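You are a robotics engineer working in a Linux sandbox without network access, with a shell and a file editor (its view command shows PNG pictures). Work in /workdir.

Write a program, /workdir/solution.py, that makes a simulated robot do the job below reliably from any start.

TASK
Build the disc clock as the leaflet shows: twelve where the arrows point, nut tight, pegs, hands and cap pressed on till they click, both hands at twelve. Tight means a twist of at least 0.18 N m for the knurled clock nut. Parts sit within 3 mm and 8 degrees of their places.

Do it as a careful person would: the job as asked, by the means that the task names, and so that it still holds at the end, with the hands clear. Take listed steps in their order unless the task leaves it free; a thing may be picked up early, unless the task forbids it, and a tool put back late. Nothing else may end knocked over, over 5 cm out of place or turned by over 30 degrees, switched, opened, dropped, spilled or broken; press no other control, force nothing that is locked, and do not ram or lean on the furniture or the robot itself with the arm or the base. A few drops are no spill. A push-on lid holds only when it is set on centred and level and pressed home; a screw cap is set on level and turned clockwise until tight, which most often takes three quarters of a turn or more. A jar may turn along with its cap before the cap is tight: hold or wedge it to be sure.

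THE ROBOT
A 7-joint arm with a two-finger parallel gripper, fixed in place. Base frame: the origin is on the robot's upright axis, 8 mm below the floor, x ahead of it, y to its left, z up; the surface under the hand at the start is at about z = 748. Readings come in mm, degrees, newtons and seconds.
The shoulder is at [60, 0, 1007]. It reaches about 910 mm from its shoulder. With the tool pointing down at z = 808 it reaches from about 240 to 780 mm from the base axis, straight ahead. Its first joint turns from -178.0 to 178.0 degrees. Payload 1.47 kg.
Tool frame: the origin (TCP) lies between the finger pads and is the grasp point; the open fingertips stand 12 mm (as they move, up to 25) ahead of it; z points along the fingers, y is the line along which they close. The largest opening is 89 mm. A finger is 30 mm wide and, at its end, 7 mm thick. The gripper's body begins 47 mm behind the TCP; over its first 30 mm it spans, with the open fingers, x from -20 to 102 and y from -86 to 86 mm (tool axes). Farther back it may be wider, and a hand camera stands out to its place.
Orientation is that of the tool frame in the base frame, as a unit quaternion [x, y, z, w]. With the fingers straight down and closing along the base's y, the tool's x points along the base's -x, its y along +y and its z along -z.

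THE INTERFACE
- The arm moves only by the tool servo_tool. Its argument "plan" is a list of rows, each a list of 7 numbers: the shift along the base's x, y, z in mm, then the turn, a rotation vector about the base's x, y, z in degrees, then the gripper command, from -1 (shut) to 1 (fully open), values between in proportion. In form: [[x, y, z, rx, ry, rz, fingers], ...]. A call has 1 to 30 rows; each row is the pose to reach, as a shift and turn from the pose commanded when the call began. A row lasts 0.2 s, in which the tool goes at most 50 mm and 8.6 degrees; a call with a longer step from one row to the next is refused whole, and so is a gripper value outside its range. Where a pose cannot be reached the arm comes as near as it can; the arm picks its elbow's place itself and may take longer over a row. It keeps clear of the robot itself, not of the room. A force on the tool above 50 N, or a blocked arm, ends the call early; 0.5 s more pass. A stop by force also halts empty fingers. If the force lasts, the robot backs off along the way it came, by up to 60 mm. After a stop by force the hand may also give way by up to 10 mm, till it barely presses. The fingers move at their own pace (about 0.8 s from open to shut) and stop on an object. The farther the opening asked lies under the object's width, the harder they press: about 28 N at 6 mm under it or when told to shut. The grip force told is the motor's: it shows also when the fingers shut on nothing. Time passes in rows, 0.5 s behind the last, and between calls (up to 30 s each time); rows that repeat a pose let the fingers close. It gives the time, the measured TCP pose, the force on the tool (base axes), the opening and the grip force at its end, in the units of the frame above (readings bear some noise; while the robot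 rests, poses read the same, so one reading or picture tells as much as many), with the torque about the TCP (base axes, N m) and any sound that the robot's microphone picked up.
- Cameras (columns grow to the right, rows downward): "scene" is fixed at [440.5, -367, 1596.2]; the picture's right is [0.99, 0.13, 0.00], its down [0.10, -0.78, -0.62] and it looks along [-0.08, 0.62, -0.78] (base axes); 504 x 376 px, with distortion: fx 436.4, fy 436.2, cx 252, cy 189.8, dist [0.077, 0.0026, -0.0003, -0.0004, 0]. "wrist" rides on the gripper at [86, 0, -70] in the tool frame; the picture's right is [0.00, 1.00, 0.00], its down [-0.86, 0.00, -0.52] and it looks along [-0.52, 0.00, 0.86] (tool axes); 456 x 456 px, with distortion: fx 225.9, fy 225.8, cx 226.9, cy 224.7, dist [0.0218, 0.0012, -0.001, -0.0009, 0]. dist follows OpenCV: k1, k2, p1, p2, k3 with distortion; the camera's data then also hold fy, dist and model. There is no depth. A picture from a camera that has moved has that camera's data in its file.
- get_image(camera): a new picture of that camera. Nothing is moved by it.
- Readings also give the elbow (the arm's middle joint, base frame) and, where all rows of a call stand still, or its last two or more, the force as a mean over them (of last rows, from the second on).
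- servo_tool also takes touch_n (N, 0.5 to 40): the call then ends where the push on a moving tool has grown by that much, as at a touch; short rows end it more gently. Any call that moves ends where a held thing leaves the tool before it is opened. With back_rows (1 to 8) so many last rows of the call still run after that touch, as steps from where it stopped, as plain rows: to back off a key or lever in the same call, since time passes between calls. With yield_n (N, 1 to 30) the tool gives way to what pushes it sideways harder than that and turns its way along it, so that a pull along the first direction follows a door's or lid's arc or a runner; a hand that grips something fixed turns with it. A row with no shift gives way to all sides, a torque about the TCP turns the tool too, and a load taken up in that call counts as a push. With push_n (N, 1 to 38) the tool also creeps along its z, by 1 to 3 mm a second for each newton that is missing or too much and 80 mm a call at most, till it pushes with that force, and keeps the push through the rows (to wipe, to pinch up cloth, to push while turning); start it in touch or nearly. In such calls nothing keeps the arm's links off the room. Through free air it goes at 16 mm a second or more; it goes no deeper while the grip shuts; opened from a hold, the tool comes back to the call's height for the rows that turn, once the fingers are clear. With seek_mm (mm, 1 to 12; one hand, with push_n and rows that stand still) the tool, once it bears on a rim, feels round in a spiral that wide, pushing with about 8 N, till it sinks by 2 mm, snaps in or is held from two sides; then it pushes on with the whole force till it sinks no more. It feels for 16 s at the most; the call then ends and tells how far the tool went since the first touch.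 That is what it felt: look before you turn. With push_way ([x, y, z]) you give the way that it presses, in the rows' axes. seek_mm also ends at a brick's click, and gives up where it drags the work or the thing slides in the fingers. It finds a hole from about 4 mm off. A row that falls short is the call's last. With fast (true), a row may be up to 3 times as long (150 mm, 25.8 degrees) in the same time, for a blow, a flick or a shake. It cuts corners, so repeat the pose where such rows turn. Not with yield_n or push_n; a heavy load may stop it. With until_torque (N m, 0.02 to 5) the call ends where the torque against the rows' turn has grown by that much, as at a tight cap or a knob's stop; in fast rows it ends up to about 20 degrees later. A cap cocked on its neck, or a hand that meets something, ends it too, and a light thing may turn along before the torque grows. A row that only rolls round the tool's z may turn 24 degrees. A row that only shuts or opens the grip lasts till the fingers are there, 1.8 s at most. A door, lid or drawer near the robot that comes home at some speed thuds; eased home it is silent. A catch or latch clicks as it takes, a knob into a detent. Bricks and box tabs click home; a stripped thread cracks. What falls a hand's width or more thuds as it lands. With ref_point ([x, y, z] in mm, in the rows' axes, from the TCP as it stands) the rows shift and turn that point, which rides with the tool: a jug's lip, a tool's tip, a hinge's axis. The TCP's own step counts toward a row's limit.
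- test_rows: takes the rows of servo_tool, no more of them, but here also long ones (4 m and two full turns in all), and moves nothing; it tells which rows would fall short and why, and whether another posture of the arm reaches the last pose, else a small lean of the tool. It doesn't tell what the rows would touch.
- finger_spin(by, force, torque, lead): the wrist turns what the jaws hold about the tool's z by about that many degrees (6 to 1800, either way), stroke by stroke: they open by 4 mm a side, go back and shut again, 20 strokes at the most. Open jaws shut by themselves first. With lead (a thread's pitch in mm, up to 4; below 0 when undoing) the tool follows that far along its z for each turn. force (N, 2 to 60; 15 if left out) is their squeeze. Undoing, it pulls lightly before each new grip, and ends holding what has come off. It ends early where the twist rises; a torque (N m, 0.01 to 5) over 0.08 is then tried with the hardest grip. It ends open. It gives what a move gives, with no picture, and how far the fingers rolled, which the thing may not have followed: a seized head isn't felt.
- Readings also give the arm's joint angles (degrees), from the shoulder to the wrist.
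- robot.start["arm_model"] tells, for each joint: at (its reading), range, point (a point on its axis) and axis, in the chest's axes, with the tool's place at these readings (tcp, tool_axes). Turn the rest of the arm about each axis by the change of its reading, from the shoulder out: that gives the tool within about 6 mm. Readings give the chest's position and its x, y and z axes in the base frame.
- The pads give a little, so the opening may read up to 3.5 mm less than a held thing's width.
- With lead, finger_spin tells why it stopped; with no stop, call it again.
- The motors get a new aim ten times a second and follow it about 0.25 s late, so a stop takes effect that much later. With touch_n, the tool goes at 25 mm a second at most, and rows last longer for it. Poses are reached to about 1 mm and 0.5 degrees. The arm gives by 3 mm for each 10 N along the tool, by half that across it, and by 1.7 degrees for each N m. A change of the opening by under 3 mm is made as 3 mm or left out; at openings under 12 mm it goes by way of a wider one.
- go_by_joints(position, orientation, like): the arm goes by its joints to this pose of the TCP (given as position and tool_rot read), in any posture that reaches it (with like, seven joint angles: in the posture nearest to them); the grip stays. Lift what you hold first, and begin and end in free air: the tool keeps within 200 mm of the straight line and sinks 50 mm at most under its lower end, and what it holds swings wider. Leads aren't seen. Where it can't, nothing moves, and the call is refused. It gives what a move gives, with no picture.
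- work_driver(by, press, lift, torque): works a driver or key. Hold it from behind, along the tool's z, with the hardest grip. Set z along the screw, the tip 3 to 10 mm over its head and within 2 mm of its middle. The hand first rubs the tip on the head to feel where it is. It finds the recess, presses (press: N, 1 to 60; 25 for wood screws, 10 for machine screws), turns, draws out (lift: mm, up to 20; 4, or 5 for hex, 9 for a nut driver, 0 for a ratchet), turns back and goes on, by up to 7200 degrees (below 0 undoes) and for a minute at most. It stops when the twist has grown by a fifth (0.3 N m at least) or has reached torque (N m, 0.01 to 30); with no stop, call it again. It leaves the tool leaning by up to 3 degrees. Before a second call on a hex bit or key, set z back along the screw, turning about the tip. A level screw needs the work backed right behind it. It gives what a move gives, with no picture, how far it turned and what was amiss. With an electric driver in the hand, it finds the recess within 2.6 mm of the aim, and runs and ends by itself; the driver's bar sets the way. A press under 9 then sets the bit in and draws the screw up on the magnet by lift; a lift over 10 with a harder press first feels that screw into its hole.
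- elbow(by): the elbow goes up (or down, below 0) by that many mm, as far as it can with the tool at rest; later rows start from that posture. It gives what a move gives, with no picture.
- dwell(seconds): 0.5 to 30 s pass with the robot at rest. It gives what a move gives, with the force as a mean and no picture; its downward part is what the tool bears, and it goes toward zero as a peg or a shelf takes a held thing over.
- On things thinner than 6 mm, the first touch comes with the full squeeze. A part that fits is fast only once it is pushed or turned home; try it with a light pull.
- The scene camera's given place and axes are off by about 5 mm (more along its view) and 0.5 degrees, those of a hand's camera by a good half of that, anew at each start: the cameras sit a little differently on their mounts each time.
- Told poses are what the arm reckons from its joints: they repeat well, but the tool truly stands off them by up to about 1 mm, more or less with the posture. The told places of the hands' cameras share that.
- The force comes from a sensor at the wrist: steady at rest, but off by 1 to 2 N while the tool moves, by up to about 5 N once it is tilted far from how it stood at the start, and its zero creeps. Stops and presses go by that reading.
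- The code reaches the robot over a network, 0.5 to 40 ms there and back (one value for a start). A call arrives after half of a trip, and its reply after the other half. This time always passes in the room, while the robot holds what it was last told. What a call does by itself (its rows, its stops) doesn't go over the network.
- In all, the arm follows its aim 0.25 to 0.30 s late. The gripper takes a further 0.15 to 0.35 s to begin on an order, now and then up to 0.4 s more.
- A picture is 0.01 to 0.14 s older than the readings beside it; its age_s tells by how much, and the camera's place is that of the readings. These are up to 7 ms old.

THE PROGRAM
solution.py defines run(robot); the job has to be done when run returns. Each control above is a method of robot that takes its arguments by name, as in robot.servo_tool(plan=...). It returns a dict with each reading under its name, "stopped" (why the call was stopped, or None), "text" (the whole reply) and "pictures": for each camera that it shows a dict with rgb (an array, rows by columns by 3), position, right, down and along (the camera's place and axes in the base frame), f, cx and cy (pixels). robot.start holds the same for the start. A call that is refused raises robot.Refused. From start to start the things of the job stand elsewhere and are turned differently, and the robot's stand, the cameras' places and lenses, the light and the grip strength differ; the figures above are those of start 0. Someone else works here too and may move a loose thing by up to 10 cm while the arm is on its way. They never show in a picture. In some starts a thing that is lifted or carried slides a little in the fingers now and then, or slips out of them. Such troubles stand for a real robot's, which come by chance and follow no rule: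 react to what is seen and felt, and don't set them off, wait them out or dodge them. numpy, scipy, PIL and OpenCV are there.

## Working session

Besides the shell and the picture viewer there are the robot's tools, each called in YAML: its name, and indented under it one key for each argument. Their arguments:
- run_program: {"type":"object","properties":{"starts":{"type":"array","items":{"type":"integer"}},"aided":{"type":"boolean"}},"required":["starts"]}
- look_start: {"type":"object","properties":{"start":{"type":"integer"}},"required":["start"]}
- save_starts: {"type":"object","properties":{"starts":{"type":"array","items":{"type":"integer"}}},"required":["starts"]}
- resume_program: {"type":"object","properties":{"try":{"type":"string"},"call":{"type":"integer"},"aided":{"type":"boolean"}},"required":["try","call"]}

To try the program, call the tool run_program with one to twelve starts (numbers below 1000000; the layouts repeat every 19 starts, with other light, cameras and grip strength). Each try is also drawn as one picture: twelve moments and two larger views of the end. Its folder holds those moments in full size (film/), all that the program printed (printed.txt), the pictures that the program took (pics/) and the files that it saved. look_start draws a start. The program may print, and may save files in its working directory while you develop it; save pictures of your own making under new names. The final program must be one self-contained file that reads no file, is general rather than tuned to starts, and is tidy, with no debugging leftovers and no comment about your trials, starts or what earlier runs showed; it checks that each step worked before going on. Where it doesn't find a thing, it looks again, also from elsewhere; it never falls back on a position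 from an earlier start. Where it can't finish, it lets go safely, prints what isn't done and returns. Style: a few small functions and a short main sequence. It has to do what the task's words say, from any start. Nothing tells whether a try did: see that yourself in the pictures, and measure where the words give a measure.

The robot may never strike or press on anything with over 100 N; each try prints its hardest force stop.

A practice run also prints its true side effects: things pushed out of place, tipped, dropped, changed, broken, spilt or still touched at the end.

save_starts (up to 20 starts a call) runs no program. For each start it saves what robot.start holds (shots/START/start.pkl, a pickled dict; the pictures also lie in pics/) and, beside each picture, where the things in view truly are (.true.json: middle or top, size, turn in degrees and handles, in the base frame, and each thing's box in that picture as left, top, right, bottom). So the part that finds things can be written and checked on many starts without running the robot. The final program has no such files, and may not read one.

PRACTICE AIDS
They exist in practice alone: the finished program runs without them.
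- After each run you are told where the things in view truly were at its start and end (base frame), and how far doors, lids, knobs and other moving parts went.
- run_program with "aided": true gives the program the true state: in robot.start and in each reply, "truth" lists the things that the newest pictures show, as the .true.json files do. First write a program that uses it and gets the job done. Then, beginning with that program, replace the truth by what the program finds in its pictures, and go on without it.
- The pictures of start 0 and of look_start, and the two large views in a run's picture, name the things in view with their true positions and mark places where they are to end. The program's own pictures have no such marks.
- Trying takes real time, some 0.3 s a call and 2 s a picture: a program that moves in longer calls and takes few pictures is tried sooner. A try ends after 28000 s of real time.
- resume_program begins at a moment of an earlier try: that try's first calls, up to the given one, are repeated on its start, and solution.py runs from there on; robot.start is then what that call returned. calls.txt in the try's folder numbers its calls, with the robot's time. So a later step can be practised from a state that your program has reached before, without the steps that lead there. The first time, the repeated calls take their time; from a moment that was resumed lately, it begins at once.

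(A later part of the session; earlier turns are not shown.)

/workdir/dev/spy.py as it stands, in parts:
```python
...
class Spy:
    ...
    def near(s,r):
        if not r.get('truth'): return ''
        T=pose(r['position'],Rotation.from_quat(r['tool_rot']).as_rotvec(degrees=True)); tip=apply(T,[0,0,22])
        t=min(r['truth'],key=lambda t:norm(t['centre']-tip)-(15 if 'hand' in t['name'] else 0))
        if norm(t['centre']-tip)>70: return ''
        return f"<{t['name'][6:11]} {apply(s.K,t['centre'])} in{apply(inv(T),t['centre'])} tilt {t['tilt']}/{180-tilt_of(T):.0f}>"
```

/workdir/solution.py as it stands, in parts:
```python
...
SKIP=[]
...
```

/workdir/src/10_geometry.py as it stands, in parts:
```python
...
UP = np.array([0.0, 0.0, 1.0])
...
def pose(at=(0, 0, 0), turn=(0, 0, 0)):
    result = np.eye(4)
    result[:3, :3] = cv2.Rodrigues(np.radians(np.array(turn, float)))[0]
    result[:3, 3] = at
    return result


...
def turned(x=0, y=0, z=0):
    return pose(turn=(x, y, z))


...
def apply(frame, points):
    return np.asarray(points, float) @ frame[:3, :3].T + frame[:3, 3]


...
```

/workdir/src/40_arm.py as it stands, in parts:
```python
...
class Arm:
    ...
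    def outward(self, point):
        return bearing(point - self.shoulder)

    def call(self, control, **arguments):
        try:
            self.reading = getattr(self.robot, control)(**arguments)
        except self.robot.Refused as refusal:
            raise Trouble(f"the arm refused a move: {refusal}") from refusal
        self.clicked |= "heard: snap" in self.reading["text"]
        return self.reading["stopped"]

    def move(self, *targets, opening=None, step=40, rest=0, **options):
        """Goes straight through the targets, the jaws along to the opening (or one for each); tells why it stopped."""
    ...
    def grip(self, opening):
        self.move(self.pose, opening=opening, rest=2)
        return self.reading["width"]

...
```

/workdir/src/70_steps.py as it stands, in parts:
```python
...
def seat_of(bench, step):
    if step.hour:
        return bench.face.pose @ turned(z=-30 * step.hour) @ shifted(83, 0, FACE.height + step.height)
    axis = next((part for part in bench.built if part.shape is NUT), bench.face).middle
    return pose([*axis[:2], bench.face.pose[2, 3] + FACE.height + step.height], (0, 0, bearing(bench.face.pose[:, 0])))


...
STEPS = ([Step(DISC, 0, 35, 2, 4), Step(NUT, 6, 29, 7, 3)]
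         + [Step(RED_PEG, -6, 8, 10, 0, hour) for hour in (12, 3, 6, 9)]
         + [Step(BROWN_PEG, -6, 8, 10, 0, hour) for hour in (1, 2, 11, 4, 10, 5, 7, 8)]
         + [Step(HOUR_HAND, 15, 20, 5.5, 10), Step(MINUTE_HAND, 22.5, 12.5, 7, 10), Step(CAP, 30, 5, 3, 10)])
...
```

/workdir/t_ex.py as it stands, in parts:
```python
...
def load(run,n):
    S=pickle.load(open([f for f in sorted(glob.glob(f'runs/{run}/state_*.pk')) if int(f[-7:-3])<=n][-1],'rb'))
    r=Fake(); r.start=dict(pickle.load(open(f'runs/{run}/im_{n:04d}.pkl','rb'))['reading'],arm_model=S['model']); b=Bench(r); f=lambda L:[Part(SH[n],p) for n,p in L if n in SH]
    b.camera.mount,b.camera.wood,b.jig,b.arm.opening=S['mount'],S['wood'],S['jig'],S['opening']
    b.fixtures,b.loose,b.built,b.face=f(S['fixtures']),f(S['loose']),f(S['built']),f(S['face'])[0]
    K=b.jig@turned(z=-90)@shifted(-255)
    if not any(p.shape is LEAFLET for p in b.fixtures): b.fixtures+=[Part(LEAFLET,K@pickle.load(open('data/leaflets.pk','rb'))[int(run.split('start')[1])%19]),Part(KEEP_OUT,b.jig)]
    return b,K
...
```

```bash
cd /workdir && cat mk.py dev/hook.py | head -170; ls runs/039_start71 runs/046_start114; sed -n 210,220p runs/046_start114/calls.txt | cut -c1-200
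```

```text
import sys,glob,base64
# mk.py final | mk.py [state.pk] [stop=N] [skip=a,b]
s=''.join(open(f).read() for f in sorted(glob.glob('src/*.py')))
A=sys.argv[1:]; O=dict(a.split('=') for a in A if '=' in a); F=[a for a in A if a.endswith('.pk')]
if 'final' not in A:
    s+=open('dev/spy.py').read()+f"STOP={O.get('stop',999)}\nSKIP=[{O.get('skip','')}]\n"
    s+=f'STATE=pickle.loads(base64.b64decode({base64.b64encode(open(F[0],"rb").read())!r}))\n' if F else 'STATE=None\n'
    s+=open('dev/hook.py').read()+''.join(open(a).read() for a in A if a.endswith('.py'))
open('solution.py','w').write(s); compile(s,'solution.py','exec')
import functools
_B=[None]; R=None
def _K(): return inv(_B[0].jig@turned(z=-90)@shifted(-255))
def pd(p): return f'{p.shape.name} {apply(_K(),p.middle)} t{tilt_of(p.pose):.0f} y{bearing((_K()@p.pose)[:,0 if tilt_of(p.pose)<5 or p.shape.length else 2]):.0f} m{p.match:.2f}'
def tru(p):
    if not R.truth: return ''
    c=apply(p.pose,(p.shape.corners.min(0)+p.shape.corners.max(0))/2); T=[t for t in R.truth if p.shape.name in t['name']]
    if not T: return '<->'
    t=min(T,key=lambda t:norm(t['centre']-c)); return f"<true{_K()[:3,:3]@(t['centre']-c)} t{t['tilt']}>"
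def hook(owner,name,after=None,before=None):
    d=globals() if owner is None else None; f=d[name] if d else getattr(owner,name)
    @functools.wraps(f)
    def g(*a,**k):
        if before: before(*a,**k)
        r=f(*a,**k)
        if after: after(r,*a,**k)
        return r
    if d: d[name]=g
    else: setattr(owner,name,g)
SH={s.name:s for s in list(globals().values()) if isinstance(s,Shape)}
def _save(action,b,*a,**k):
    f=lambda L:[(p.shape.name,p.pose) for p in L if p]
    log(f'=== {action.__name__} {[(s.shape.name,s.hour) for s in a if isinstance(s,Step)]} call {R.n} cpu {time.process_time():.0f} real {time.time()-T0:.0f}')
    pickle.dump(dict(n=R.n,k=_N[0],mount=b.camera.mount,wood=b.camera.wood,jig=b.jig,fixtures=f(b.fixtures),loose=f(b.loose),built=f(b.built),face=f([b.face]),opening=b.arm.opening,model=R.start['arm_model']),open(f'state_{R.n:04d}.pk','wb'))
_N=[0]; _persist=persist
def persist(action,b,*a,**k):
    _N[0]+=1
    if STATE and _N[0]<STATE['k']: return
    if _N[0]>STOP or _N[0] in SKIP: return
    _save(action,b,*a); return _persist(action,b,*a,**k)
def _init(r,b,robot):
    _B[0]=b
    if STATE:
        S=STATE; f=lambda L:[Part(SH[n],p) for n,p in L]
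        b.camera.mount,b.camera.wood,b.jig,b.arm.opening=S['mount'],S['wood'],S['jig'],S['opening']
        b.fixtures,b.loose,b.built,b.face=f(S['fixtures']),f(S['loose']),f(S['built']),f(S['face'])[0]; R.K=_K()
hook(Bench,'__init__',_init)
hook(Trouble,'__init__',lambda r,e,m:log('!!! TROUBLE',m,'call',R.n))
hook(None,'find_fixtures',lambda *a:setattr(R,'K',_K()))
hook(Bench,'scan',lambda r,b,*a,**k:log('scan',len(b.loose),'; '.join(pd(p) for p in b.loose if len(b.loose)+len(b.built)!=17)))
hook(Bench,'examine',lambda r,b,p:log('examined',pd(r),tru(r),'im',R.n))
hook(None,'pick',lambda r,b,p,g:log(f'picked sc{g.score:.2f} o{g.opening-g.width} lean{180-tilt_of(g.tool):.0f} w{b.arm.reading["width"]} at',apply(b.held.pose,p.shape.middle),tru(Part(p.shape,b.arm.pose@b.held.pose))))
hook(None,'let_go',lambda r,b:log('let go',pd(r),tru(r)))
hook(None,'measure_face',lambda r,b:log('face',pd(b.face),tru(b.face)))
def _push(r,arm,*f):
    b=_B[0]; p=Part(b.held.shape,r@b.held.pose)
    log(' slide',f[1:],'CLICK'*arm.clicked,apply(_K(),p.pose[:3,3]),tru(Part(b.held.shape,arm.pose@b.held.pose)))
hook(Arm,'slide_down',_push); hook(Arm,'touch_down',_push)
_P=[0,0]
hook(Arm,'press_down',lambda r,arm,f:log(' press',4+3*(R.n-_P[0]-2),'CLICK'*arm.clicked,_K()[:3,:3]@(arm.pose[:3,3]-_P[1]),R.near(R.last)),lambda arm,f:_P.__setitem__(slice(0,2),[R.n,arm.pose[:3,3]]))
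def _fit(r,shape,where,*a,**k):
    who=sys._getframe(2).f_code.co_name
    if who not in('refined','best_fit','<listcomp>','find_fixtures'):
        d=step_between(where,r[0]); log(f' fit {who} {shape.name} {_K()[:3,:3]@d[:3]} {d[3:] if norm(d[3:])>.5 else ""} m{r[1]:.2f}')
hook(None,'fit',_fit)
_run=run
def run(robot):
    global R,T0
    T0=time.time(); R=Spy(robot)
    if STATE: R.start=dict(R.start,arm_model=STATE['model']); R.n=STATE['n']
    try: _run(R)
    except Exception: log(traceback.format_exc()); raise
    log(f'END call {R.n} cpu {time.process_time():.0f} real {time.time()-T0:.0f}')
hook(None,'inspect_spindle',lambda r,b,s:log('on spindle',r and pd(r)))
hook(None,'best_fit',lambda r,sh,*a:log(' best_fit',pd(Part(sh,*r))) if sh in SMALL_PARTS else 0)
runs/039_start71:
calls.txt
film
film.png
im_0002.pkl
im_0004.pkl
im_0006.pkl
im_0008.pkl
im_0010.pkl
im_0012.pkl
im_0014.pkl
im_0016.pkl
im_0018.pkl
im_0020.pkl
im_0022.pkl
im_0024.pkl
im_0026.pkl
im_0028.pkl
im_0030.pkl
im_0032.pkl
im_0034.pkl
im_0036.pkl
im_0038.pkl
im_0040.pkl
im_0042.pkl
im_0044.pkl
im_0046.pkl
im_0054.pkl
im_0056.pkl
im_0065.pkl
im_0067.pkl
im_0069.pkl
im_0071.pkl
im_0073.pkl
im_0075.pkl
im_0077.pkl
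im_0079.pkl
im_0081.pkl
im_0090.pkl
im_0092.pkl
im_0094.pkl
im_0096.pkl
im_0098.pkl
im_0100.pkl
im_0102.pkl
im_0104.pkl
im_0106.pkl
im_0108.pkl
im_0110.pkl
im_0112.pkl
im_0119.pkl
im_0128.pkl
im_0130.pkl
im_0132.pkl
im_0134.pkl
im_0136.pkl
im_0138.pkl
im_0140.pkl
im_0142.pkl
im_0144.pkl
im_0146.pkl
im_0148.pkl
im_0150.pkl
im_0158.pkl
im_0160.pkl
im_0162.pkl
im_0164.pkl
im_0166.pkl
im_0168.pkl
im_0170.pkl
im_0172.pkl
im_0174.pkl
im_0176.pkl
im_0178.pkl
im_0180.pkl
im_0188.pkl
im_0197.pkl
im_0199.pkl
im_0201.pkl
im_0218.pkl
im_0220.pkl
im_0222.pkl
im_0224.pkl
im_0226.pkl
im_0228.pkl
im_0230.pkl
im_0232.pkl
im_0234.pkl
im_0248.pkl
im_0250.pkl
im_0252.pkl
im_0268.pkl
im_0270.pkl
im_0272.pkl
im_0279.pkl
im_0288.pkl
im_0290.pkl
im_0292.pkl
im_0306.pkl
im_0308.pkl
im_0310.pkl
im_0318.pkl
im_0325.pkl
im_0327.pkl
im_0329.pkl
im_0342.pkl
im_0344.pkl
im_0346.pkl
im_0354.pkl
im_0361.pkl
im_0363.pkl
im_0365.pkl
im_0380.pkl
im_0382.pkl
im_0384.pkl
im_0392.pkl
im_0399.pkl
im_0401.pkl
im_0403.pkl
im_0416.pkl
im_0418.pkl
im_0421.pkl
im_0438.pkl
im_0440.pkl
im_0442.pkl
im_0455.pkl
im_0457.pkl
im_0459.pkl
im_0475.pkl
im_0477.pkl
im_0479.pkl
im_0486.pkl
im_0495.pkl
im_0497.pkl
im_0499.pkl
im_0512.pkl
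im_0515.pkl
im_0517.pkl
im_0531.pkl
im_0533.pkl
im_0535.pkl
im_0542.pkl
im_0549.pkl
im_0551.pkl
im_0553.pkl
im_0568.pkl
im_0570.pkl
im_0572.pkl
im_0585.pkl
im_0587.pkl
im_0590.pkl
im_0604.pkl
im_0606.pkl
im_0608.pkl
im_0615.pkl
im_0622.pkl
im_0624.pkl
im_0626.pkl
im_0639.pkl
im_0641.pkl
im_0643.pkl
im_0657.pkl
im_0659.pkl
im_0661.pkl
im_0669.pkl
im_0676.pkl
im_0678.pkl
im_0680.pkl
im_0693.pkl
im_0697.pkl
im_0700.pkl
im_0716.pkl
im_0718.pkl
im_0720.pkl
im_0727.pkl
im_0734.pkl
im_0736.pkl
im_0738.pkl
im_0751.pkl
im_0753.pkl
im_0755.pkl
im_0763.pkl
im_0770.pkl
im_0772.pkl
im_0774.pkl
im_0786.pkl
im_0788.pkl
im_0790.pkl
im_0798.pkl
im_0805.pkl
im_0807.pkl
im_0809.pkl
im_0822.pkl
im_0824.pkl
im_0826.pkl
im_0834.pkl
im_0841.pkl
im_0843.pkl
im_0845.pkl
im_0859.pkl
im_0861.pkl
im_0863.pkl
im_0865.pkl
im_0867.pkl
im_0869.pkl
im_0883.pkl
im_0885.pkl
im_0887.pkl
im_0900.pkl
im_0902.pkl
im_0904.pkl
im_0917.pkl
im_0919.pkl
im_0921.pkl
im_0934.pkl
im_0936.pkl
im_0938.pkl
im_0951.pkl
im_0953.pkl
im_0955.pkl
im_0957.pkl
im_0959.pkl
im_0961.pkl
im_0964.pkl
im_0967.pkl
im_0969.pkl
im_0982.pkl
im_0984.pkl
im_0986.pkl
im_0999.pkl
im_1001.pkl
im_1003.pkl
im_1016.pkl
im_1018.pkl
im_1020.pkl
im_1033.pkl
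im_1035.pkl
im_1037.pkl
im_1050.pkl
im_1052.pkl
im_1054.pkl
im_1056.pkl
im_1058.pkl
im_1060.pkl
im_1063.pkl
im_1067.pkl
im_1069.pkl
im_1082.pkl
im_1084.pkl
im_1086.pkl
im_1099.pkl
im_1101.pkl
im_1103.pkl
im_1116.pkl
im_1118.pkl
im_1120.pkl
im_1133.pkl
im_1135.pkl
im_1137.pkl
im_1150.pkl
im_1153.pkl
im_1155.pkl
im_1157.pkl
im_1159.pkl
im_1161.pkl
im_1164.pkl
im_1167.pkl
im_1169.pkl
im_1182.pkl
im_1184.pkl
im_1186.pkl
im_1199.pkl
im_1201.pkl
im_1203.pkl
im_1216.pkl
im_1218.pkl
im_1220.pkl
im_1233.pkl
im_1235.pkl
im_1237.pkl
im_1250.pkl
im_1252.pkl
im_1254.pkl
im_1256.pkl
im_1258.pkl
im_1260.pkl
im_1262.pkl
im_1265.pkl
im_1267.pkl
im_1280.pkl
im_1282.pkl
im_1284.pkl
im_1297.pkl
im_1299.pkl
im_1301.pkl
im_1314.pkl
im_1316.pkl
im_1318.pkl
im_1331.pkl
im_1333.pkl
im_1335.pkl
im_1348.pkl
im_1350.pkl
im_1352.pkl
im_1354.pkl
im_1356.pkl
im_1358.pkl
im_1361.pkl
im_1364.pkl
im_1366.pkl
im_1379.pkl
im_1381.pkl
im_1383.pkl
im_1396.pkl
im_1398.pkl
im_1400.pkl
im_1413.pkl
im_1415.pkl
im_1417.pkl
im_1430.pkl
im_1432.pkl
im_1434.pkl
im_1444.pkl
im_1446.pkl
im_1448.pkl
im_1450.pkl
im_1452.pkl
im_1454.pkl
im_1456.pkl
im_1458.pkl
im_1460.pkl
im_1462.pkl
im_1464.pkl
im_1466.pkl
im_1468.pkl
im_1470.pkl
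im_1472.pkl
im_1474.pkl
im_1476.pkl
im_1478.pkl
im_1480.pkl
im_1482.pkl
im_1484.pkl
im_1486.pkl
im_1488.pkl
im_1490.pkl
im_1492.pkl
im_1494.pkl
im_1496.pkl
im_1498.pkl
im_1500.pkl
im_1502.pkl
log.txt
pics
printed.txt
solution.py
state_0000.pk
state_0040.pk
state_0069.pk
state_0138.pk
state_0228.pk
state_0302.pk
state_0338.pk
state_0376.pk
state_0411.pk
state_0507.pk
state_0564.pk
state_0635.pk
state_0689.pk
state_0747.pk
state_0782.pk
state_0818.pk
state_0855.pk

runs/046_start114:
calls.txt
film
film.png
im_0003.pkl
im_0005.pkl
im_0007.pkl
im_0010.pkl
im_0012.pkl
im_0014.pkl
im_0016.pkl
im_0018.pkl
im_0020.pkl
im_0022.pkl
im_0024.pkl
im_0026.pkl
im_0028.pkl
im_0030.pkl
im_0032.pkl
im_0034.pkl
im_0036.pkl
im_0038.pkl
im_0040.pkl
im_0042.pkl
im_0045.pkl
im_0047.pkl
im_0049.pkl
im_0058.pkl
im_0060.pkl
im_0069.pkl
im_0071.pkl
im_0073.pkl
im_0075.pkl
im_0077.pkl
im_0079.pkl
im_0081.pkl
im_0083.pkl
im_0085.pkl
im_0096.pkl
im_0105.pkl
im_0107.pkl
im_0109.pkl
im_0111.pkl
im_0113.pkl
im_0115.pkl
im_0117.pkl
im_0119.pkl
im_0121.pkl
im_0123.pkl
im_0125.pkl
im_0127.pkl
im_0137.pkl
im_0146.pkl
im_0148.pkl
im_0150.pkl
im_0167.pkl
im_0169.pkl
im_0171.pkl
im_0173.pkl
im_0175.pkl
im_0177.pkl
im_0179.pkl
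im_0181.pkl
im_0183.pkl
im_0199.pkl
im_0201.pkl
im_0203.pkl
im_0211.pkl
im_0221.pkl
im_0223.pkl
im_0225.pkl
im_0227.pkl
im_0229.pkl
im_0231.pkl
im_0233.pkl
im_0235.pkl
im_0237.pkl
im_0239.pkl
im_0241.pkl
im_0243.pkl
im_0253.pkl
im_0260.pkl
im_0262.pkl
im_0264.pkl
im_0278.pkl
im_0280.pkl
im_0282.pkl
im_0292.pkl
im_0300.pkl
im_0302.pkl
im_0304.pkl
im_0317.pkl
im_0319.pkl
im_0321.pkl
im_0334.pkl
im_0344.pkl
im_0346.pkl
im_0348.pkl
im_0361.pkl
im_0363.pkl
im_0365.pkl
im_0367.pkl
im_0369.pkl
im_0371.pkl
im_0374.pkl
im_0376.pkl
im_0378.pkl
im_0380.pkl
im_0382.pkl
im_0384.pkl
im_0386.pkl
im_0388.pkl
im_0390.pkl
im_0392.pkl
im_0394.pkl
im_0396.pkl
im_0398.pkl
im_0400.pkl
im_0402.pkl
im_0404.pkl
im_0406.pkl
im_0408.pkl
im_0410.pkl
im_0412.pkl
im_0414.pkl
im_0416.pkl
im_0418.pkl
im_0420.pkl
log.txt
pics
printed.txt
solution.py
state_0000.pk
state_0042.pk
state_0073.pk
state_0115.pk
state_0177.pk
state_0274.pk
state_0313.pk
state_0357.pk
210 475.0 s go_by_joints
211 475.0 s get_image
212 476.8 s servo_tool
213 480.5 s servo_tool
214 481.7 s servo_tool
215 482.8 s servo_tool
216 485.3 s servo_tool
217 486.9 s servo_tool
218 487.9 s servo_tool
219 490.0 s servo_tool
220 492.6 s go_by_joints
```

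```bash
cd /workdir && cat dev/spy.py; grep -n "def guide" -A32 runs/039_start71/solution.py | cut -c1-170; grep -n "def insert" -A26 runs/039_start71/solution.py | tail -14 | cut -c1-170; ./S 039_start71 745 782 | sed -n 14,32p
```

```text
import sys, pickle, time, base64, traceback
np.set_printoptions(suppress=True,linewidth=200,precision=1)
LOG=open('log.txt','w')
def log(*a): print(*a,file=LOG,flush=True)
class Spy:
    SKIP=('time','position','tool_rot','wrist_','width','gripper_force','joint','elbow','chest','truth','mean force')
    def __init__(s,robot): s.r=robot; s.start=robot.start; s.Refused=robot.Refused; s.n=0; s.K=np.eye(4); s.last=robot.start; s.truth=None
    def __getattr__(s,name):
        def f(**kw):
            s.n+=1
            a={k:(len(v) if k=='plan' else np.round(v,1).tolist() if k in('push_way','like') else v) for k,v in kw.items() if k not in('position','orientation')}
            try: r=getattr(s.r,name)(**kw)
            except s.Refused as e: log(f'#{s.n}',name,a,'REFUSED',e); raise
            s.truth=r.get('truth')
            if name=='get_image':
                r['reading']={k:v for k,v in s.last.items() if k not in('pictures','truth')}; pickle.dump(r,open(f'im_{s.n:04d}.pkl','wb')); log(f'#{s.n} image')
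            elif 'position' in r:
                s.last=r
                log(f'#{s.n}',name[:5],a or '',f"t{r['time']:.0f}",apply(s.K,r['position']),'F',s.K[:3,:3]@r['wrist_force'],'w',r['width'],'q',np.round(r['joint angles']).astype(int)[[2,4,6]],s.near(r),' | '.join(l for l in r['text'].split('\n') if not l.startswith(s.SKIP)))
            else: log(f'#{s.n}',name,r['text'])
            return r
        return f
    def near(s,r):
        if not r.get('truth'): return ''
        T=pose(r['position'],Rotation.from_quat(r['tool_rot']).as_rotvec(degrees=True)); tip=apply(T,[0,0,22])
        t=min(r['truth'],key=lambda t:norm(t['centre']-tip)-(15 if 'hand' in t['name'] else 0))
        if norm(t['centre']-tip)>70: return ''
        return f"<{t['name'][6:11]} {apply(s.K,t['centre'])} in{apply(inv(T),t['centre'])} tilt {t['tilt']}/{180-tilt_of(T):.0f}>"
1168-        bench.expect_free(arm.move(shifted(z=height) @ aim, step=6, rest=3))
1169-        deepest = arm.slide_down(shifted(z=1) @ aim, step.force) if step.force else arm.touch_down(shifted(z=1) @ aim)
1170-        bench.expect_free(None)
1171-        if (deepest @ held.pose)[2, 3] < seat[2, 3] + step.started or arm.clicked:
1172-            return let_go(bench)
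1173-        arm.move(shifted(z=4) @ arm.pose, rest=1)
1174-        height = (arm.pose @ held.pose)[2, 3] - seat[2, 3]
1175-    raise Trouble(f"the {held.shape.name} does not go on")
1176-
1177-
1178-def tighten(bench, nut, seat):
1179-    arm = bench.arm
1180-    tool = placed(pointing(arm.outward(nut.middle)), [*nut.middle[:2], seat[2, 3] + tip_of(26) + 3.5])
1181-    for _ in range(5):
#758 servo {plan: 9, touch_n: 5} t1480 [474.3 -75.4 38. ] F [-0.1 -0.9 -1.5] w 26.1 <brown [475.2 -75.5 14.9] in[ 0.5 0.8 23.1] tilt 0/0> 
#759 servo {plan: 3} t1482 [474.3 -75.4 38. ] F [-0.1 -0.7 -1.7] w 13.9 <brown [474.4 -74.9 14.9] in[ 0.5 -0.2 23.1] tilt 0/0> 
picked sc1.16 o12 lean0 w13.9 at [ 0.7 0. 20.7] <true[-0.3 0. 0.1] t0>
#760 servo {plan: 2} t1483 [473.9 -75.8 63.1] F [-0.3 -0.9 -2. ] w 13.9 <brown [474.4 -74.9 39.9] in[ 1.1 -0.2 23.2] tilt 0/0> 
#761 go_by t1484 [293.7 -74. 124.2] F [-0.3 -1.1 -1.9] w 13.9 <brown [293.9 -72.6 101.9] in[ 1.4 -0.2 22.3] tilt 0/0> 
#762 servo {plan: 4} t1486 [293.3 -73.9 99.8] F [-0.1 -0.8 -1.6] w 13.9 <brown [293.9 -72.6 76.9] in[ 1.5 0.1 22.9] tilt 0/0> 
 fit find_hole hole [ 2. 1. -0.] m0.98
 fit insert brown peg [ 0.1 0.2 -0. ] m0.60
#764 servo {plan: 6} t1488 [295.9 -73.1 85.2] F [-0.1 -0.8 -1.7] w 13.9 <brown [296.7 -72.3 61.9] in[ 0.9 0.5 23.3] tilt 0/0> 
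#765 servo {plan: 27, touch_n: 2} t1492 [296.1 -73. 78.1] F [-0.2 -0.9 -1.1] w 13.9 <brown [296.7 -72.3 54.9] in[ 0.8 0.4 23.2] tilt 0/0> stopped in row 20: touch
 slide () [296.4 -72.4 45.9] <true[ 0.4 0. -0. ] t0>
#766 servo {plan: 3} t1494 [296.1 -73. 78.1] F [-0.1 -0.8 -1.6] w 22.3 <brown [296.7 -72.3 55.9] in[ 0.8 0.4 22.2] tilt 0/0> 
let go brown peg [296.4 -72.4 57.4] t0 y68 m1.00 <true[0.4 0. 1. ] t0>
#767 servo {plan: 2} t1495 [296.2 -73.1 103.1] F [-0.3 -0.9 -1.9] w 22.3 <brown [296.7 -72.3 55.9] in[ 0.8 0.1 47.2] tilt 0/0> 
#768 servo {plan: 3} t1497 [296.2 -73.2 103.2] F [-0.1 -0.8 -1.9] w 88.7 <brown [296.7 -72.3 55.9] in[ 0.9 0.1 47.3] tilt 0/0> 
#769 go_by t1499 [316.3 -79.8 112.7] F [-0.1 -0.8 -2. ] w 88.7 <brown [296.7 -72.3 55.9] in[-21. 0.3 56.8] tilt 0/0> 
#771 go_by t1502 [300.5 -51.3 112.4] F [ 0. -0.9 -2. ] w 88.7 <brown [296.7 -72.3 55.9] in[-21.3 0.2 56.5] tilt 0/0> 
#773 go_by t1505 [275.2 -71.4 113.4] F [-0. -0.8 -1.7] w 88.7 <brown [296.7 -72.3 55.9] in[-21.7 -0.1 57.4] tilt 0/0> 
examined brown peg [296.3 -72.3 58.3] t0 y-98 m0.76 <true[ 0.4 -0.1 0.1] t0> im 774
```

```bash
cd /workdir && grep -c REFUSED runs/046_start114/log.txt runs/046_start109/log.txt runs/041_start103/log.txt; grep -n REFUSED runs/046_start114/log.txt runs/046_start109/log.txt runs/041_start103/log.txt | cut -c1-80; cat > dev/m1.py <<'EOF'
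def build(bench):
    arm=bench.arm; arm.opening=0
    np.set_printoptions(precision=2)
    print(R.near(R.start), R.start['wrist_force'], R.start['wrist_torque'])
    print([t for t in R.start['truth'] if 'face' in t['name']])
    arm.grip(28)
    print(R.near(arm.reading), arm.reading['wrist_force'])
    for t in arm.reading['truth']:
        if 'red' in t['name']: print(t['name'],apply(R.K,t['centre']),t['tilt'])
    print(apply(R.K,seat_of(bench,STEPS[2])[:3,3]))
EOF
python mk.py runs/046_start114/state_0177.pk dev/m1.py
```

```text
runs/046_start114/log.txt:0
runs/046_start109/log.txt:0
runs/041_start103/log.txt:0
```

resume_program:
  try: "046_start114"
  call: 216
  aided: true

```text
start 114: the program ran to its end; ended at 487 s after 1 calls; force stops 0; side effects: none; picture: runs/047_start114/film.png
truly, at the start (base frame, mm): clock face middle [201.0, 506.0, 779.0], turned -47.0 degrees; brown centre disc middle [584.0, 269.0, 763.0], turned -47.0 degrees; small brown peg middle [289.0, 213.0, 753.0], turned -179.0 degrees; small brown peg middle [408.0, 55.0, 753.0], turned -122.0 degrees; small brown peg middle [469.0, 38.0, 761.0], turned -47.0 degrees; small brown peg middle [662.0, -16.0, 753.0], turned -26.0 degrees; small brown peg middle [378.0, 131.0, 753.0], turned 135.0 degrees; small brown peg middle [471.0, 109.0, 761.0], turned -47.0 degrees; small brown peg middle [506.0, 72.0, 761.0], turned -47.0 degrees; small brown peg middle [659.0, 44.0, 753.0], turned 107.0 degrees; large red peg middle [474.0, 179.0, 761.0], turned -47.0 degrees; large red peg middle [549.0, 160.0, 756.0], turned -48.0 degrees; large red peg middle [542.0, 107.0, 761.0], turned -47.0 degrees; large red peg middle [603.0, 45.0, 755.0], turned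 -176.0 degrees; knurled clock nut middle [538.0, 226.0, 764.0], turned -47.0 degrees; short blue hour hand middle [619.0, 177.0, 764.0], turned -47.0 degrees
truly, at the end (base frame, mm): clock face middle [375.0, 320.0, 784.0], turned -47.0 degrees; brown centre disc middle [376.0, 320.0, 795.0], turned -31.0 degrees; small brown peg middle [289.0, 213.0, 753.0], turned -179.0 degrees; small brown peg middle [408.0, 55.0, 753.0], turned -122.0 degrees; small brown peg middle [469.0, 38.0, 761.0], turned -47.0 degrees; small brown peg middle [662.0, -16.0, 753.0], turned -26.0 degrees; small brown peg middle [378.0, 131.0, 753.0], turned 135.0 degrees; small brown peg middle [471.0, 109.0, 761.0], turned -47.0 degrees; small brown peg middle [506.0, 72.0, 761.0], turned -47.0 degrees; small brown peg middle [659.0, 44.0, 753.0], turned 107.0 degrees; large red peg middle [474.0, 179.0, 761.0], turned -47.0 degrees; large red peg middle [487.0, 487.0, 759.0], turned -131.0 degrees; large red peg middle [542.0, 107.0, 761.0], turned -47.0 degrees; large red peg middle [603.0, 45.0, 755.0], turned -176.0 degrees; knurled clock nut middle [376.0, 320.0, 802.0], turned -44.0 degrees; short blue hour hand middle [619.0, 177.0, 764.0], turned -47.0 degrees
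<red p [255.15  83.24  56.1 ] in[ 0.22  0.9  22.5 ] tilt 1/0> [0.4, -0.5, 0.3] [-0.03, -0.04, -0.01]
[{'name': 'clock face', 'centre': [375.0, 320.0, 784.0], 'size': [200.0, 200.0, 15.0], 'yaw': -47.0, 'tilt': 0, 'foot_top_z': [777.0, 792.0]}]
 [0.1, -0.1, -0.4]
large red peg [425.71 -24.25  15.1 ] 0
large red peg [209.65 195.63  13.1 ] 141
large red peg [524.75 -23.77  15.1 ] 0
large red peg [611.7  -21.57   9.1 ] 0
[254.76  82.63  39.25]
```

```bash
cd /workdir && cat > dev/m1.py <<'EOF'
def show(arm,tag): print(tag,apply(R.K,arm.pose[:3,3]),R.K[:3,:3]@arm.reading['wrist_force'],arm.reading['wrist_torque'],arm.reading['width'],R.near(arm.reading),'thud' in arm.reading['text'])
def build(bench):
    arm=bench.arm; arm.opening=0
    np.set_printoptions(precision=2)
    arm.call('dwell',seconds=1.37); show(arm,'dwell')
    arm.grip(28); show(arm,'open')
EOF
python mk.py runs/046_start114/state_0177.pk dev/m1.py
```

```text
(no output)
```

resume_program:
  try: "046_start114"
  call: 216
  aided: true

```text
start 114: the program ran to its end; ended at 489 s after 2 calls; force stops 0; side effects: none; picture: runs/048_start114/film.png
truly, at the start (base frame, mm): clock face middle [201.0, 506.0, 779.0], turned -47.0 degrees; brown centre disc middle [584.0, 269.0, 763.0], turned -47.0 degrees; small brown peg middle [289.0, 213.0, 753.0], turned -179.0 degrees; small brown peg middle [408.0, 55.0, 753.0], turned -122.0 degrees; small brown peg middle [469.0, 38.0, 761.0], turned -47.0 degrees; small brown peg middle [662.0, -16.0, 753.0], turned -26.0 degrees; small brown peg middle [378.0, 131.0, 753.0], turned 135.0 degrees; small brown peg middle [471.0, 109.0, 761.0], turned -47.0 degrees; small brown peg middle [506.0, 72.0, 761.0], turned -47.0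 degrees; small brown peg middle [659.0, 44.0, 753.0], turned 107.0 degrees; large red peg middle [474.0, 179.0, 761.0], turned -47.0 degrees; large red peg middle [549.0, 160.0, 756.0], turned -48.0 degrees; large red peg middle [542.0, 107.0, 761.0], turned -47.0 degrees; large red peg middle [603.0, 45.0, 755.0], turned -176.0 degrees; knurled clock nut middle [538.0, 226.0, 764.0], turned -47.0 degrees; short blue hour hand middle [619.0, 177.0, 764.0], turned -47.0 degrees
truly, at the end (base frame, mm): clock face middle [375.0, 320.0, 784.0], turned -47.0 degrees; brown centre disc middle [376.0, 320.0, 795.0], turned -31.0 degrees; small brown peg middle [289.0, 213.0, 753.0], turned -179.0 degrees; small brown peg middle [408.0, 55.0, 753.0], turned -122.0 degrees; small brown peg middle [469.0, 38.0, 761.0], turned -47.0 degrees; small brown peg middle [662.0, -16.0, 753.0], turned -26.0 degrees; small brown peg middle [378.0, 131.0, 753.0], turned 135.0 degrees; small brown peg middle [471.0, 109.0, 761.0], turned -47.0 degrees; small brown peg middle [506.0, 72.0, 761.0], turned -47.0 degrees; small brown peg middle [659.0, 44.0, 753.0], turned 107.0 degrees; large red peg middle [474.0, 179.0, 761.0], turned -47.0 degrees; large red peg middle [434.0, 376.0, 798.0], turned 146.0 degrees; large red peg middle [542.0, 107.0, 761.0], turned -47.0 degrees; large red peg middle [603.0, 45.0, 755.0], turned -176.0 degrees; knurled clock nut middle [376.0, 321.0, 802.0], turned -44.0 degrees; short blue hour hand middle [619.0, 177.0, 764.0], turned -47.0 degrees
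dwell [253.16  83.32  78.6 ] [-0.    0.14 -0.6 ] [-0.02, -0.01, -0.02] 19.7 <red p [253.73  83.19  56.1 ] in[-0.19  0.6  22.5 ] tilt 1/0> False
open [253.24  83.25  78.6 ] [-0.14 -0.   -0.4 ] [-0.01, -0.03, -0.02] 28.3 <red p [254.51  81.1   52.1 ] in[-2.27  1.14 26.5 ] tilt 12/0> False
```

```bash
cd /workdir && for r in runs/046_start1*; do echo -n "$r: "; grep '^ press' $r/log.txt | awk '{printf "%s ", $2}'; echo; done; cat > dev/m1.py <<'EOF'
def show(arm,tag): print(tag,apply(R.K,arm.pose[:3,3]),R.K[:3,:3]@arm.reading['wrist_force'],arm.reading['width'],arm.reading['gripper_force'],R.near(arm.reading),[l for l in arm.reading['text'].split('\n') if not l.startswith(R.SKIP[:-1])])
def build(bench):
    arm=bench.arm; arm.opening=0
    np.set_printoptions(precision=1)
    start=arm.pose; way = apply(turned(z=arm.outward(start[:3,3])) @ turned(y=17), -UP)
    for k in range(14):
        arm.move(pose(way*2)@arm.pose,rest=1); show(arm,f'{k}')
        if arm.clicked or arm.reading['wrist_force'][2]>25: break
        if k%3==2: arm.call('dwell',seconds=2); show(arm,'dwell')
EOF
python mk.py runs/046_start114/state_0177.pk dev/m1.py
```

```text
runs/046_start108: 19 16 19 16 19 16 19 16 13 16 13 16 22 19 19 
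runs/046_start109: 16 19 10 
runs/046_start110: 10 16 13 19 16 13 16 13 16 19 19 22 22 16 19 
runs/046_start111: 13 13 19 13 22 34 34 22 34 16 10 13 19 13 19 13 
runs/046_start112: 13 19 13 13 10 13 10 16 16 16 10 16 
runs/046_start113: 16 13 16 13 13 16 19 19 13 10 16 13 19 16 13 
runs/046_start114: 16 13 13 
runs/046_start115: 19 19 22 16 19 13 19 16 10 10 13 13 22 22 22 28 
runs/046_start116: 19 16 16 13 16 10 19 13 19 13 13 13 19 10 16 
runs/046_start117: 16 16 13 16 13 19 16 10 13 10 19 19 13 22 
runs/046_start118: 10 13 10 13 13 13 19 10 16 10 13 19 16 16 22 
```

resume_program:
  try: "046_start114"
  call: 216
  aided: true

```text
start 114: the program ran to its end; ended at 504 s after 15 calls; force stops 0; side effects: clock face is still touched; clock peg3 is still touched; picture: runs/049_start114/film.png
truly, at the start (base frame, mm): clock face middle [201.0, 506.0, 779.0], turned -47.0 degrees; brown centre disc middle [584.0, 269.0, 763.0], turned -47.0 degrees; small brown peg middle [289.0, 213.0, 753.0], turned -179.0 degrees; small brown peg middle [408.0, 55.0, 753.0], turned -122.0 degrees; small brown peg middle [469.0, 38.0, 761.0], turned -47.0 degrees; small brown peg middle [662.0, -16.0, 753.0], turned -26.0 degrees; small brown peg middle [378.0, 131.0, 753.0], turned 135.0 degrees; small brown peg middle [471.0, 109.0, 761.0], turned -47.0 degrees; small brown peg middle [506.0, 72.0, 761.0], turned -47.0 degrees; small brown peg middle [659.0, 44.0, 753.0], turned 107.0 degrees; large red peg middle [474.0, 179.0, 761.0], turned -47.0 degrees; large red peg middle [549.0, 160.0, 756.0], turned -48.0 degrees; large red peg middle [542.0, 107.0, 761.0], turned -47.0 degrees; large red peg middle [603.0, 45.0, 755.0], turned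 -176.0 degrees; knurled clock nut middle [538.0, 226.0, 764.0], turned -47.0 degrees; short blue hour hand middle [619.0, 177.0, 764.0], turned -47.0 degrees
truly, at the end (base frame, mm): clock face middle [375.0, 321.0, 785.0], turned -47.0 degrees; brown centre disc middle [376.0, 320.0, 795.0], turned -30.0 degrees; small brown peg middle [289.0, 213.0, 753.0], turned -179.0 degrees; small brown peg middle [408.0, 55.0, 753.0], turned -122.0 degrees; small brown peg middle [469.0, 38.0, 761.0], turned -47.0 degrees; small brown peg middle [662.0, -16.0, 753.0], turned -26.0 degrees; small brown peg middle [378.0, 131.0, 753.0], turned 135.0 degrees; small brown peg middle [471.0, 109.0, 761.0], turned -47.0 degrees; small brown peg middle [506.0, 72.0, 761.0], turned -47.0 degrees; small brown peg middle [659.0, 44.0, 753.0], turned 107.0 degrees; large red peg middle [474.0, 179.0, 761.0], turned -47.0 degrees; large red peg middle [437.0, 379.0, 797.0], turned 148.0 degrees; large red peg middle [542.0, 107.0, 761.0], turned -47.0 degrees; large red peg middle [603.0, 45.0, 755.0], turned -176.0 degrees; knurled clock nut middle [376.0, 321.0, 802.0], turned -44.0 degrees; short blue hour hand middle [619.0, 177.0, 764.0], turned -47.0 degrees
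0 [254.3  83.2  78.1] [ 1.9 -1.6  2.7] 19.7 27.6 <red p [254.4  83.9  56.1] in[ 0.7  0.2 22. ] tilt 1/0> []
1 [254.2  83.1  77.8] [ 2.2 -1.7  4.2] 19.7 27.4 <red p [254.4  83.9  55.1] in[ 0.7  0.2 22.7] tilt 1/0> []
2 [254.2  83.   76.1] [ 2.6 -2.5  6.3] 19.7 28.1 <red p [254.4  83.9  54.1] in[ 0.9  0.2 22. ] tilt 1/0> []
dwell [254.2  83.   76.1] [ 2.4 -2.4  6.2] 19.7 27.5 <red p [254.4  83.9  54.1] in[ 0.9  0.2 22. ] tilt 1/0> ['mean force: [-0.05, -3.5, 6.22]']
3 [254.3  83.1  76. ] [ 2.5 -3.6  8.7] 19.7 28.7 <red p [254.4  83.9  53.1] in[ 0.8  0.2 22.9] tilt 1/0> []
4 [254.2  83.2  75.5] [ 2.4 -4.9 11.4] 19.7 27.8 <red p [254.4  83.9  53.1] in[ 0.7  0.3 22.4] tilt 1/0> []
5 [253.8  84.   74.2] [ 2.6 -4.7 12.7] 19.7 27.7 <red p [254.4  83.9  53.1] in[-0.3  0.6 21.1] tilt 5/0> []
dwell [253.9  84.1  74.1] [ 2.6 -4.4 12.8] 19.7 27.9 <red p [254.4  83.9  53.1] in[-0.3  0.5 21. ] tilt 5/0> ['mean force: [-1.6, -4.91, 12.77]']
6 [253.9  84.8  72.8] [ 1.9 -3.1 12.8] 19.7 28.1 <red p [253.7  84.6  51.1] in[-0.3 -0.2 21.7] tilt 8/0> []
7 [253.7  85.1  71.9] [ 1.9 -4.1 14.7] 19.7 28.1 <red p [254.4  85.3  51.1] in[ 0.   0.6 20.8] tilt 11/0> []
8 [254.   85.4  70.8] [ 2.5 -3.8 16.3] 19.7 28.0 <red p [254.4  85.3  51.1] in[-0.3  0.3 19.7] tilt 11/1> []
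dwell [253.9  85.5  70.7] [ 2.6 -3.5 16.1] 19.7 27.8 <red p [254.4  85.3  51.1] in[-0.4  0.4 19.6] tilt 12/1> ['mean force: [-0.92, -4.43, 16.13]']
9 [253.9  85.6  70.3] [ 2.7 -4.9 18.6] 19.7 28.1 <red p [254.4  85.3  51.1] in[-0.5  0.4 19.2] tilt 12/1> []
10 [254.   85.7  70.3] [ 1.8 -6.2 22.7] 19.7 27.6 <red p [254.4  85.3  51.1] in[-0.5  0.3 19.2] tilt 12/1> []
11 [254.1  85.6  70.2] [ 1.8 -8.1 26.3] 19.7 28.0 <red p [254.4  85.3  51.1] in[-0.4  0.3 19.1] tilt 12/0> []
```

```bash
cd /workdir && cat > dev/m1.py <<'EOF'
def build(bench):
    arm=bench.arm; arm.opening=0
    def go(x,y,z,rest=3): arm.call('servo_tool',plan=[[x,y,z,0,0,0,-1]]*rest)
    go(0,0,3); at=np.zeros(2); out=[]
    for x in range(-2,3):
        for y in range(-2,3):
            go(x-at[0],y-at[1],0,4); at=np.array([x,y]); rec=[[*arm.reading['position'],*arm.reading['wrist_force']]]; idle=arm.reading['wrist_force'][2]; n=0
            while n<9 and arm.reading['wrist_force'][2]-idle<3:
                go(0,0,-1); n+=1; rec.append([*arm.reading['position'],*arm.reading['wrist_force']])
            go(0,0,n); out.append((x,y,np.array(rec)))
    pickle.dump((out,R.K),open('map.pk','wb'))
EOF
python mk.py runs/046_start114/state_0177.pk dev/m1.py
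```

```text
(no output)
```

resume_program:
  try: "046_start114"
  call: 216
  aided: true

```text
start 114: the program ran to its end; ended at 734 s after 213 calls; force stops 0; side effects: clock peg3 is still touched; picture: runs/050_start114/film.png
truly, at the start (base frame, mm): clock face middle [201.0, 506.0, 779.0], turned -47.0 degrees; brown centre disc middle [584.0, 269.0, 763.0], turned -47.0 degrees; small brown peg middle [289.0, 213.0, 753.0], turned -179.0 degrees; small brown peg middle [408.0, 55.0, 753.0], turned -122.0 degrees; small brown peg middle [469.0, 38.0, 761.0], turned -47.0 degrees; small brown peg middle [662.0, -16.0, 753.0], turned -26.0 degrees; small brown peg middle [378.0, 131.0, 753.0], turned 135.0 degrees; small brown peg middle [471.0, 109.0, 761.0], turned -47.0 degrees; small brown peg middle [506.0, 72.0, 761.0], turned -47.0 degrees; small brown peg middle [659.0, 44.0, 753.0], turned 107.0 degrees; large red peg middle [474.0, 179.0, 761.0], turned -47.0 degrees; large red peg middle [549.0, 160.0, 756.0], turned -48.0 degrees; large red peg middle [542.0, 107.0, 761.0], turned -47.0 degrees; large red peg middle [603.0, 45.0, 755.0], turned -176.0 degrees; knurled clock nut middle [538.0, 226.0, 764.0], turned -47.0 degrees; short blue hour hand middle [619.0, 177.0, 764.0], turned -47.0 degrees
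truly, at the end (base frame, mm): clock face middle [375.0, 320.0, 784.0], turned -47.0 degrees; brown centre disc middle [376.0, 320.0, 795.0], turned -30.0 degrees; small brown peg middle [289.0, 213.0, 753.0], turned -179.0 degrees; small brown peg middle [408.0, 55.0, 753.0], turned -122.0 degrees; small brown peg middle [469.0, 38.0, 761.0], turned -47.0 degrees; small brown peg middle [662.0, -16.0, 753.0], turned -26.0 degrees; small brown peg middle [378.0, 131.0, 753.0], turned 135.0 degrees; small brown peg middle [471.0, 109.0, 761.0], turned -47.0 degrees; small brown peg middle [506.0, 72.0, 761.0], turned -47.0 degrees; small brown peg middle [659.0, 44.0, 753.0], turned 107.0 degrees; large red peg middle [474.0, 179.0, 761.0], turned -47.0 degrees; large red peg middle [436.0, 380.0, 806.0], turned 149.0 degrees; large red peg middle [542.0, 107.0, 761.0], turned -47.0 degrees; large red peg middle [603.0, 45.0, 755.0], turned -176.0 degrees; knurled clock nut middle [376.0, 321.0, 802.0], turned -44.0 degrees; short blue hour hand middle [619.0, 177.0, 764.0], turned -47.0 degrees
```

```bash
cd /workdir && python -c "
import pickle,numpy as np
out,K=pickle.load(open('runs/050_start114/map.pk','rb'))
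o=out[12][2][0,:2]
for x,y,r in out:
    print(x,y,'|',' '.join(f'({p[0]-o[0]:.1f},{p[1]-o[1]:.1f}) {p[2]+K[2,3]-31.9:.1f}:{p[5]-r[0,5]:.1f}/{np.hypot(*(p-r[0])[3:5]):.1f}' for p in r[2:]))
"; tail -3 runs/050_start114/log.txt
```

```text
-2 -2 | (-2.2,-1.9) 47.5:-0.1/0.2 (-2.3,-2.1) 46.5:0.0/0.1 (-1.9,-2.1) 45.5:0.4/0.4 (-1.9,-2.0) 45.3:2.2/0.5 (-1.7,-2.0) 45.0:4.2/1.3
-2 -1 | (-2.4,-1.1) 48.1:0.1/0.1 (-2.5,-0.8) 47.1:0.2/0.3 (-2.4,-0.9) 46.0:0.3/0.3 (-2.2,-0.9) 45.5:1.8/0.4 (-2.1,-0.7) 45.1:3.7/0.8
-2 0 | (-1.5,0.7) 47.3:0.3/0.4 (-1.8,0.6) 46.3:0.0/0.5 (-1.4,0.4) 45.5:0.6/0.6 (-1.3,0.5) 45.2:2.0/0.4 (-1.3,0.5) 45.0:3.5/1.3
-2 1 | (-1.9,1.2) 47.3:0.2/0.1 (-2.0,1.0) 46.3:0.2/0.2 (-1.7,1.3) 45.5:0.8/0.1 (-1.6,1.3) 45.2:2.2/0.4 (-1.5,1.4) 45.0:2.8/0.2 (-1.5,1.4) 45.0:4.9/1.2
-2 2 | (-2.2,2.0) 47.4:0.3/0.4 (-2.1,1.9) 46.3:0.0/0.4 (-2.2,2.3) 45.6:0.5/0.4 (-2.2,2.3) 45.3:1.8/0.3 (-2.1,2.4) 45.1:2.6/0.4 (-2.1,2.4) 45.1:4.7/1.1
-1 -2 | (-0.8,-2.0) 47.4:0.2/0.2 (-0.9,-2.1) 46.3:0.3/0.3 (-0.8,-2.1) 45.6:0.6/0.2 (-0.7,-2.0) 45.4:2.3/0.3 (-0.6,-1.9) 45.1:4.0/0.9
-1 -1 | (-1.2,-1.0) 47.6:0.2/0.4 (-1.1,-0.9) 46.6:0.2/0.3 (-1.1,-1.1) 45.5:0.5/0.5 (-1.0,-1.0) 45.4:2.3/0.4 (-0.8,-0.9) 45.0:4.2/0.8
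-1 0 | (-0.7,0.3) 47.7:0.2/0.3 (-1.0,0.2) 46.6:0.3/0.4 (-0.6,0.2) 45.7:0.4/0.3 (-0.5,0.4) 45.5:2.3/0.4 (-0.4,0.6) 44.9:4.0/0.4
-1 1 | (-1.2,1.0) 47.2:0.1/0.2 (-1.1,1.1) 46.3:0.0/0.2 (-1.2,1.2) 45.5:0.4/0.3 (-1.2,1.3) 45.2:1.8/0.0 (-1.1,1.3) 45.0:2.3/0.1 (-1.1,1.4) 45.0:4.5/1.1
-1 2 | (-1.2,2.1) 47.6:0.3/0.4 (-1.1,2.1) 46.5:0.4/0.2 (-0.9,1.9) 45.6:0.6/0.3 (-0.7,2.0) 45.4:2.1/0.4 (-0.6,2.2) 45.1:4.0/0.5
0 -2 | (-0.5,-2.1) 47.3:-0.1/0.1 (-0.3,-2.0) 46.2:0.1/0.1 (-0.3,-2.0) 46.2:0.0/0.2 (-0.1,-1.9) 45.1:2.2/0.5 (-0.1,-1.9) 44.9:2.5/0.3 (0.0,-1.8) 44.9:4.8/1.4
0 -1 | (-0.3,-1.1) 47.5:-0.2/0.1 (-0.1,-1.0) 46.5:0.1/0.2 (0.5,-0.8) 46.3:1.4/1.0 (0.7,-0.7) 45.7:2.1/0.4 (0.7,-0.6) 44.7:3.2/0.4
0 0 | (-0.2,0.0) 48.1:0.2/0.2 (0.0,-0.1) 46.9:0.2/0.1 (0.6,-0.3) 46.2:2.3/2.5 (0.6,-0.3) 46.1:2.6/2.9 (0.7,-0.2) 46.0:4.4/3.4
0 1 | (-0.4,1.5) 47.4:0.2/0.2 (-0.4,1.5) 46.2:0.3/0.2 (-0.4,1.2) 45.3:0.2/0.3 (-0.2,1.3) 45.2:2.2/0.1 (0.0,1.2) 44.8:3.7/1.1
0 2 | (-0.3,1.9) 47.2:0.3/0.4 (-0.4,1.9) 46.5:0.2/0.6 (-0.4,2.1) 45.4:0.6/0.4 (-0.3,2.2) 45.1:2.3/0.3 (-0.2,2.3) 44.9:3.0/0.1
1 -2 | (0.9,-1.7) 48.2:-0.2/0.2 (0.9,-1.6) 47.2:0.1/0.1 (0.8,-1.5) 45.9:1.3/0.6 (0.9,-1.5) 45.6:2.0/0.5 (1.2,-1.3) 44.8:3.0/0.8
1 -1 | (0.4,-1.2) 47.3:0.1/0.2 (1.0,-1.1) 46.5:0.2/0.2 (1.0,-1.0) 46.0:1.2/0.0 (1.0,-0.9) 45.4:1.9/0.3 (1.1,-1.0) 44.7:2.7/0.2 (1.1,-0.9) 44.4:4.0/0.8
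1 0 | (1.6,0.4) 47.3:0.2/0.3 (1.5,0.3) 46.4:0.2/0.1 (1.5,0.1) 45.9:1.6/1.2 (1.6,-0.1) 45.4:1.8/0.5 (1.5,0.0) 44.3:2.9/0.5 (1.5,0.0) 43.9:3.9/1.1
1 1 | (1.6,1.2) 47.4:0.0/0.2 (1.3,1.2) 46.5:0.1/0.4 (1.5,0.4) 46.0:1.6/1.9 (1.5,0.5) 45.6:2.0/2.7 (1.6,0.7) 45.5:4.1/3.6
1 2 | (0.9,1.8) 47.5:0.2/0.6 (0.8,1.7) 46.3:0.1/0.5 (0.7,1.8) 45.3:0.4/0.2 (1.5,2.6) 44.8:1.5/1.2 (1.7,2.6) 44.5:2.1/0.6 (1.6,2.5) 44.3:3.3/0.7
2 -2 | (2.2,-1.9) 47.7:-0.1/0.3 (2.4,-1.6) 46.3:0.0/0.0 (2.4,-1.7) 45.6:0.0/0.2 (2.4,-1.6) 45.0:0.8/0.5 (2.5,-1.6) 44.7:1.9/0.5 (2.4,-1.6) 44.5:3.5/1.1
2 -1 | (2.1,-0.9) 47.2:-0.1/0.2 (2.1,-0.9) 46.2:0.1/0.1 (2.2,-0.6) 45.7:1.0/0.4 (2.3,-0.5) 45.2:1.7/0.2 (2.4,-0.5) 44.9:2.1/0.3 (2.5,-0.3) 44.1:3.1/0.1
2 0 | (2.1,0.2) 47.4:0.5/0.2 (2.3,0.2) 46.4:0.4/0.1 (2.4,0.0) 45.5:1.4/1.0 (2.3,0.1) 45.0:2.0/0.5 (2.6,0.3) 44.7:2.5/0.4 (2.5,0.2) 43.9:3.8/0.9
2 1 | (2.0,0.9) 47.3:0.3/0.3 (2.0,1.2) 46.2:0.0/0.4 (1.9,1.1) 46.0:0.1/0.3 (2.0,0.9) 45.2:2.1/2.2 (1.8,0.8) 44.8:1.8/0.9 (2.0,0.6) 44.0:3.3/1.1
2 2 | (1.9,1.8) 47.4:0.3/0.2 (2.0,1.9) 46.6:0.3/0.1 (1.9,1.9) 45.7:0.4/0.3 (2.2,1.4) 45.3:2.0/1.8 (2.3,1.6) 44.9:2.9/2.9 (2.4,1.7) 44.7:4.7/3.5
#389 servo {'plan': 3} t733 [253.8  85.5  76.6] F [ 2.6 -2.5  4. ] w 19.7 q [ 2 -1 -2] <red p [254.4  85.3  55.1] in[-0.1  0.6 21.5] tilt 10/0> 
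#390 servo {'plan': 3} t734 [252.7  85.8  81.5] F [ 0.3  0.  -0.3] w 19.7 q [ 3 -1 -2] <red p [253.   85.3  60.1] in[-0.5  0.2 21.4] tilt 10/0> 
END call 390 cpu 1 real 426
```

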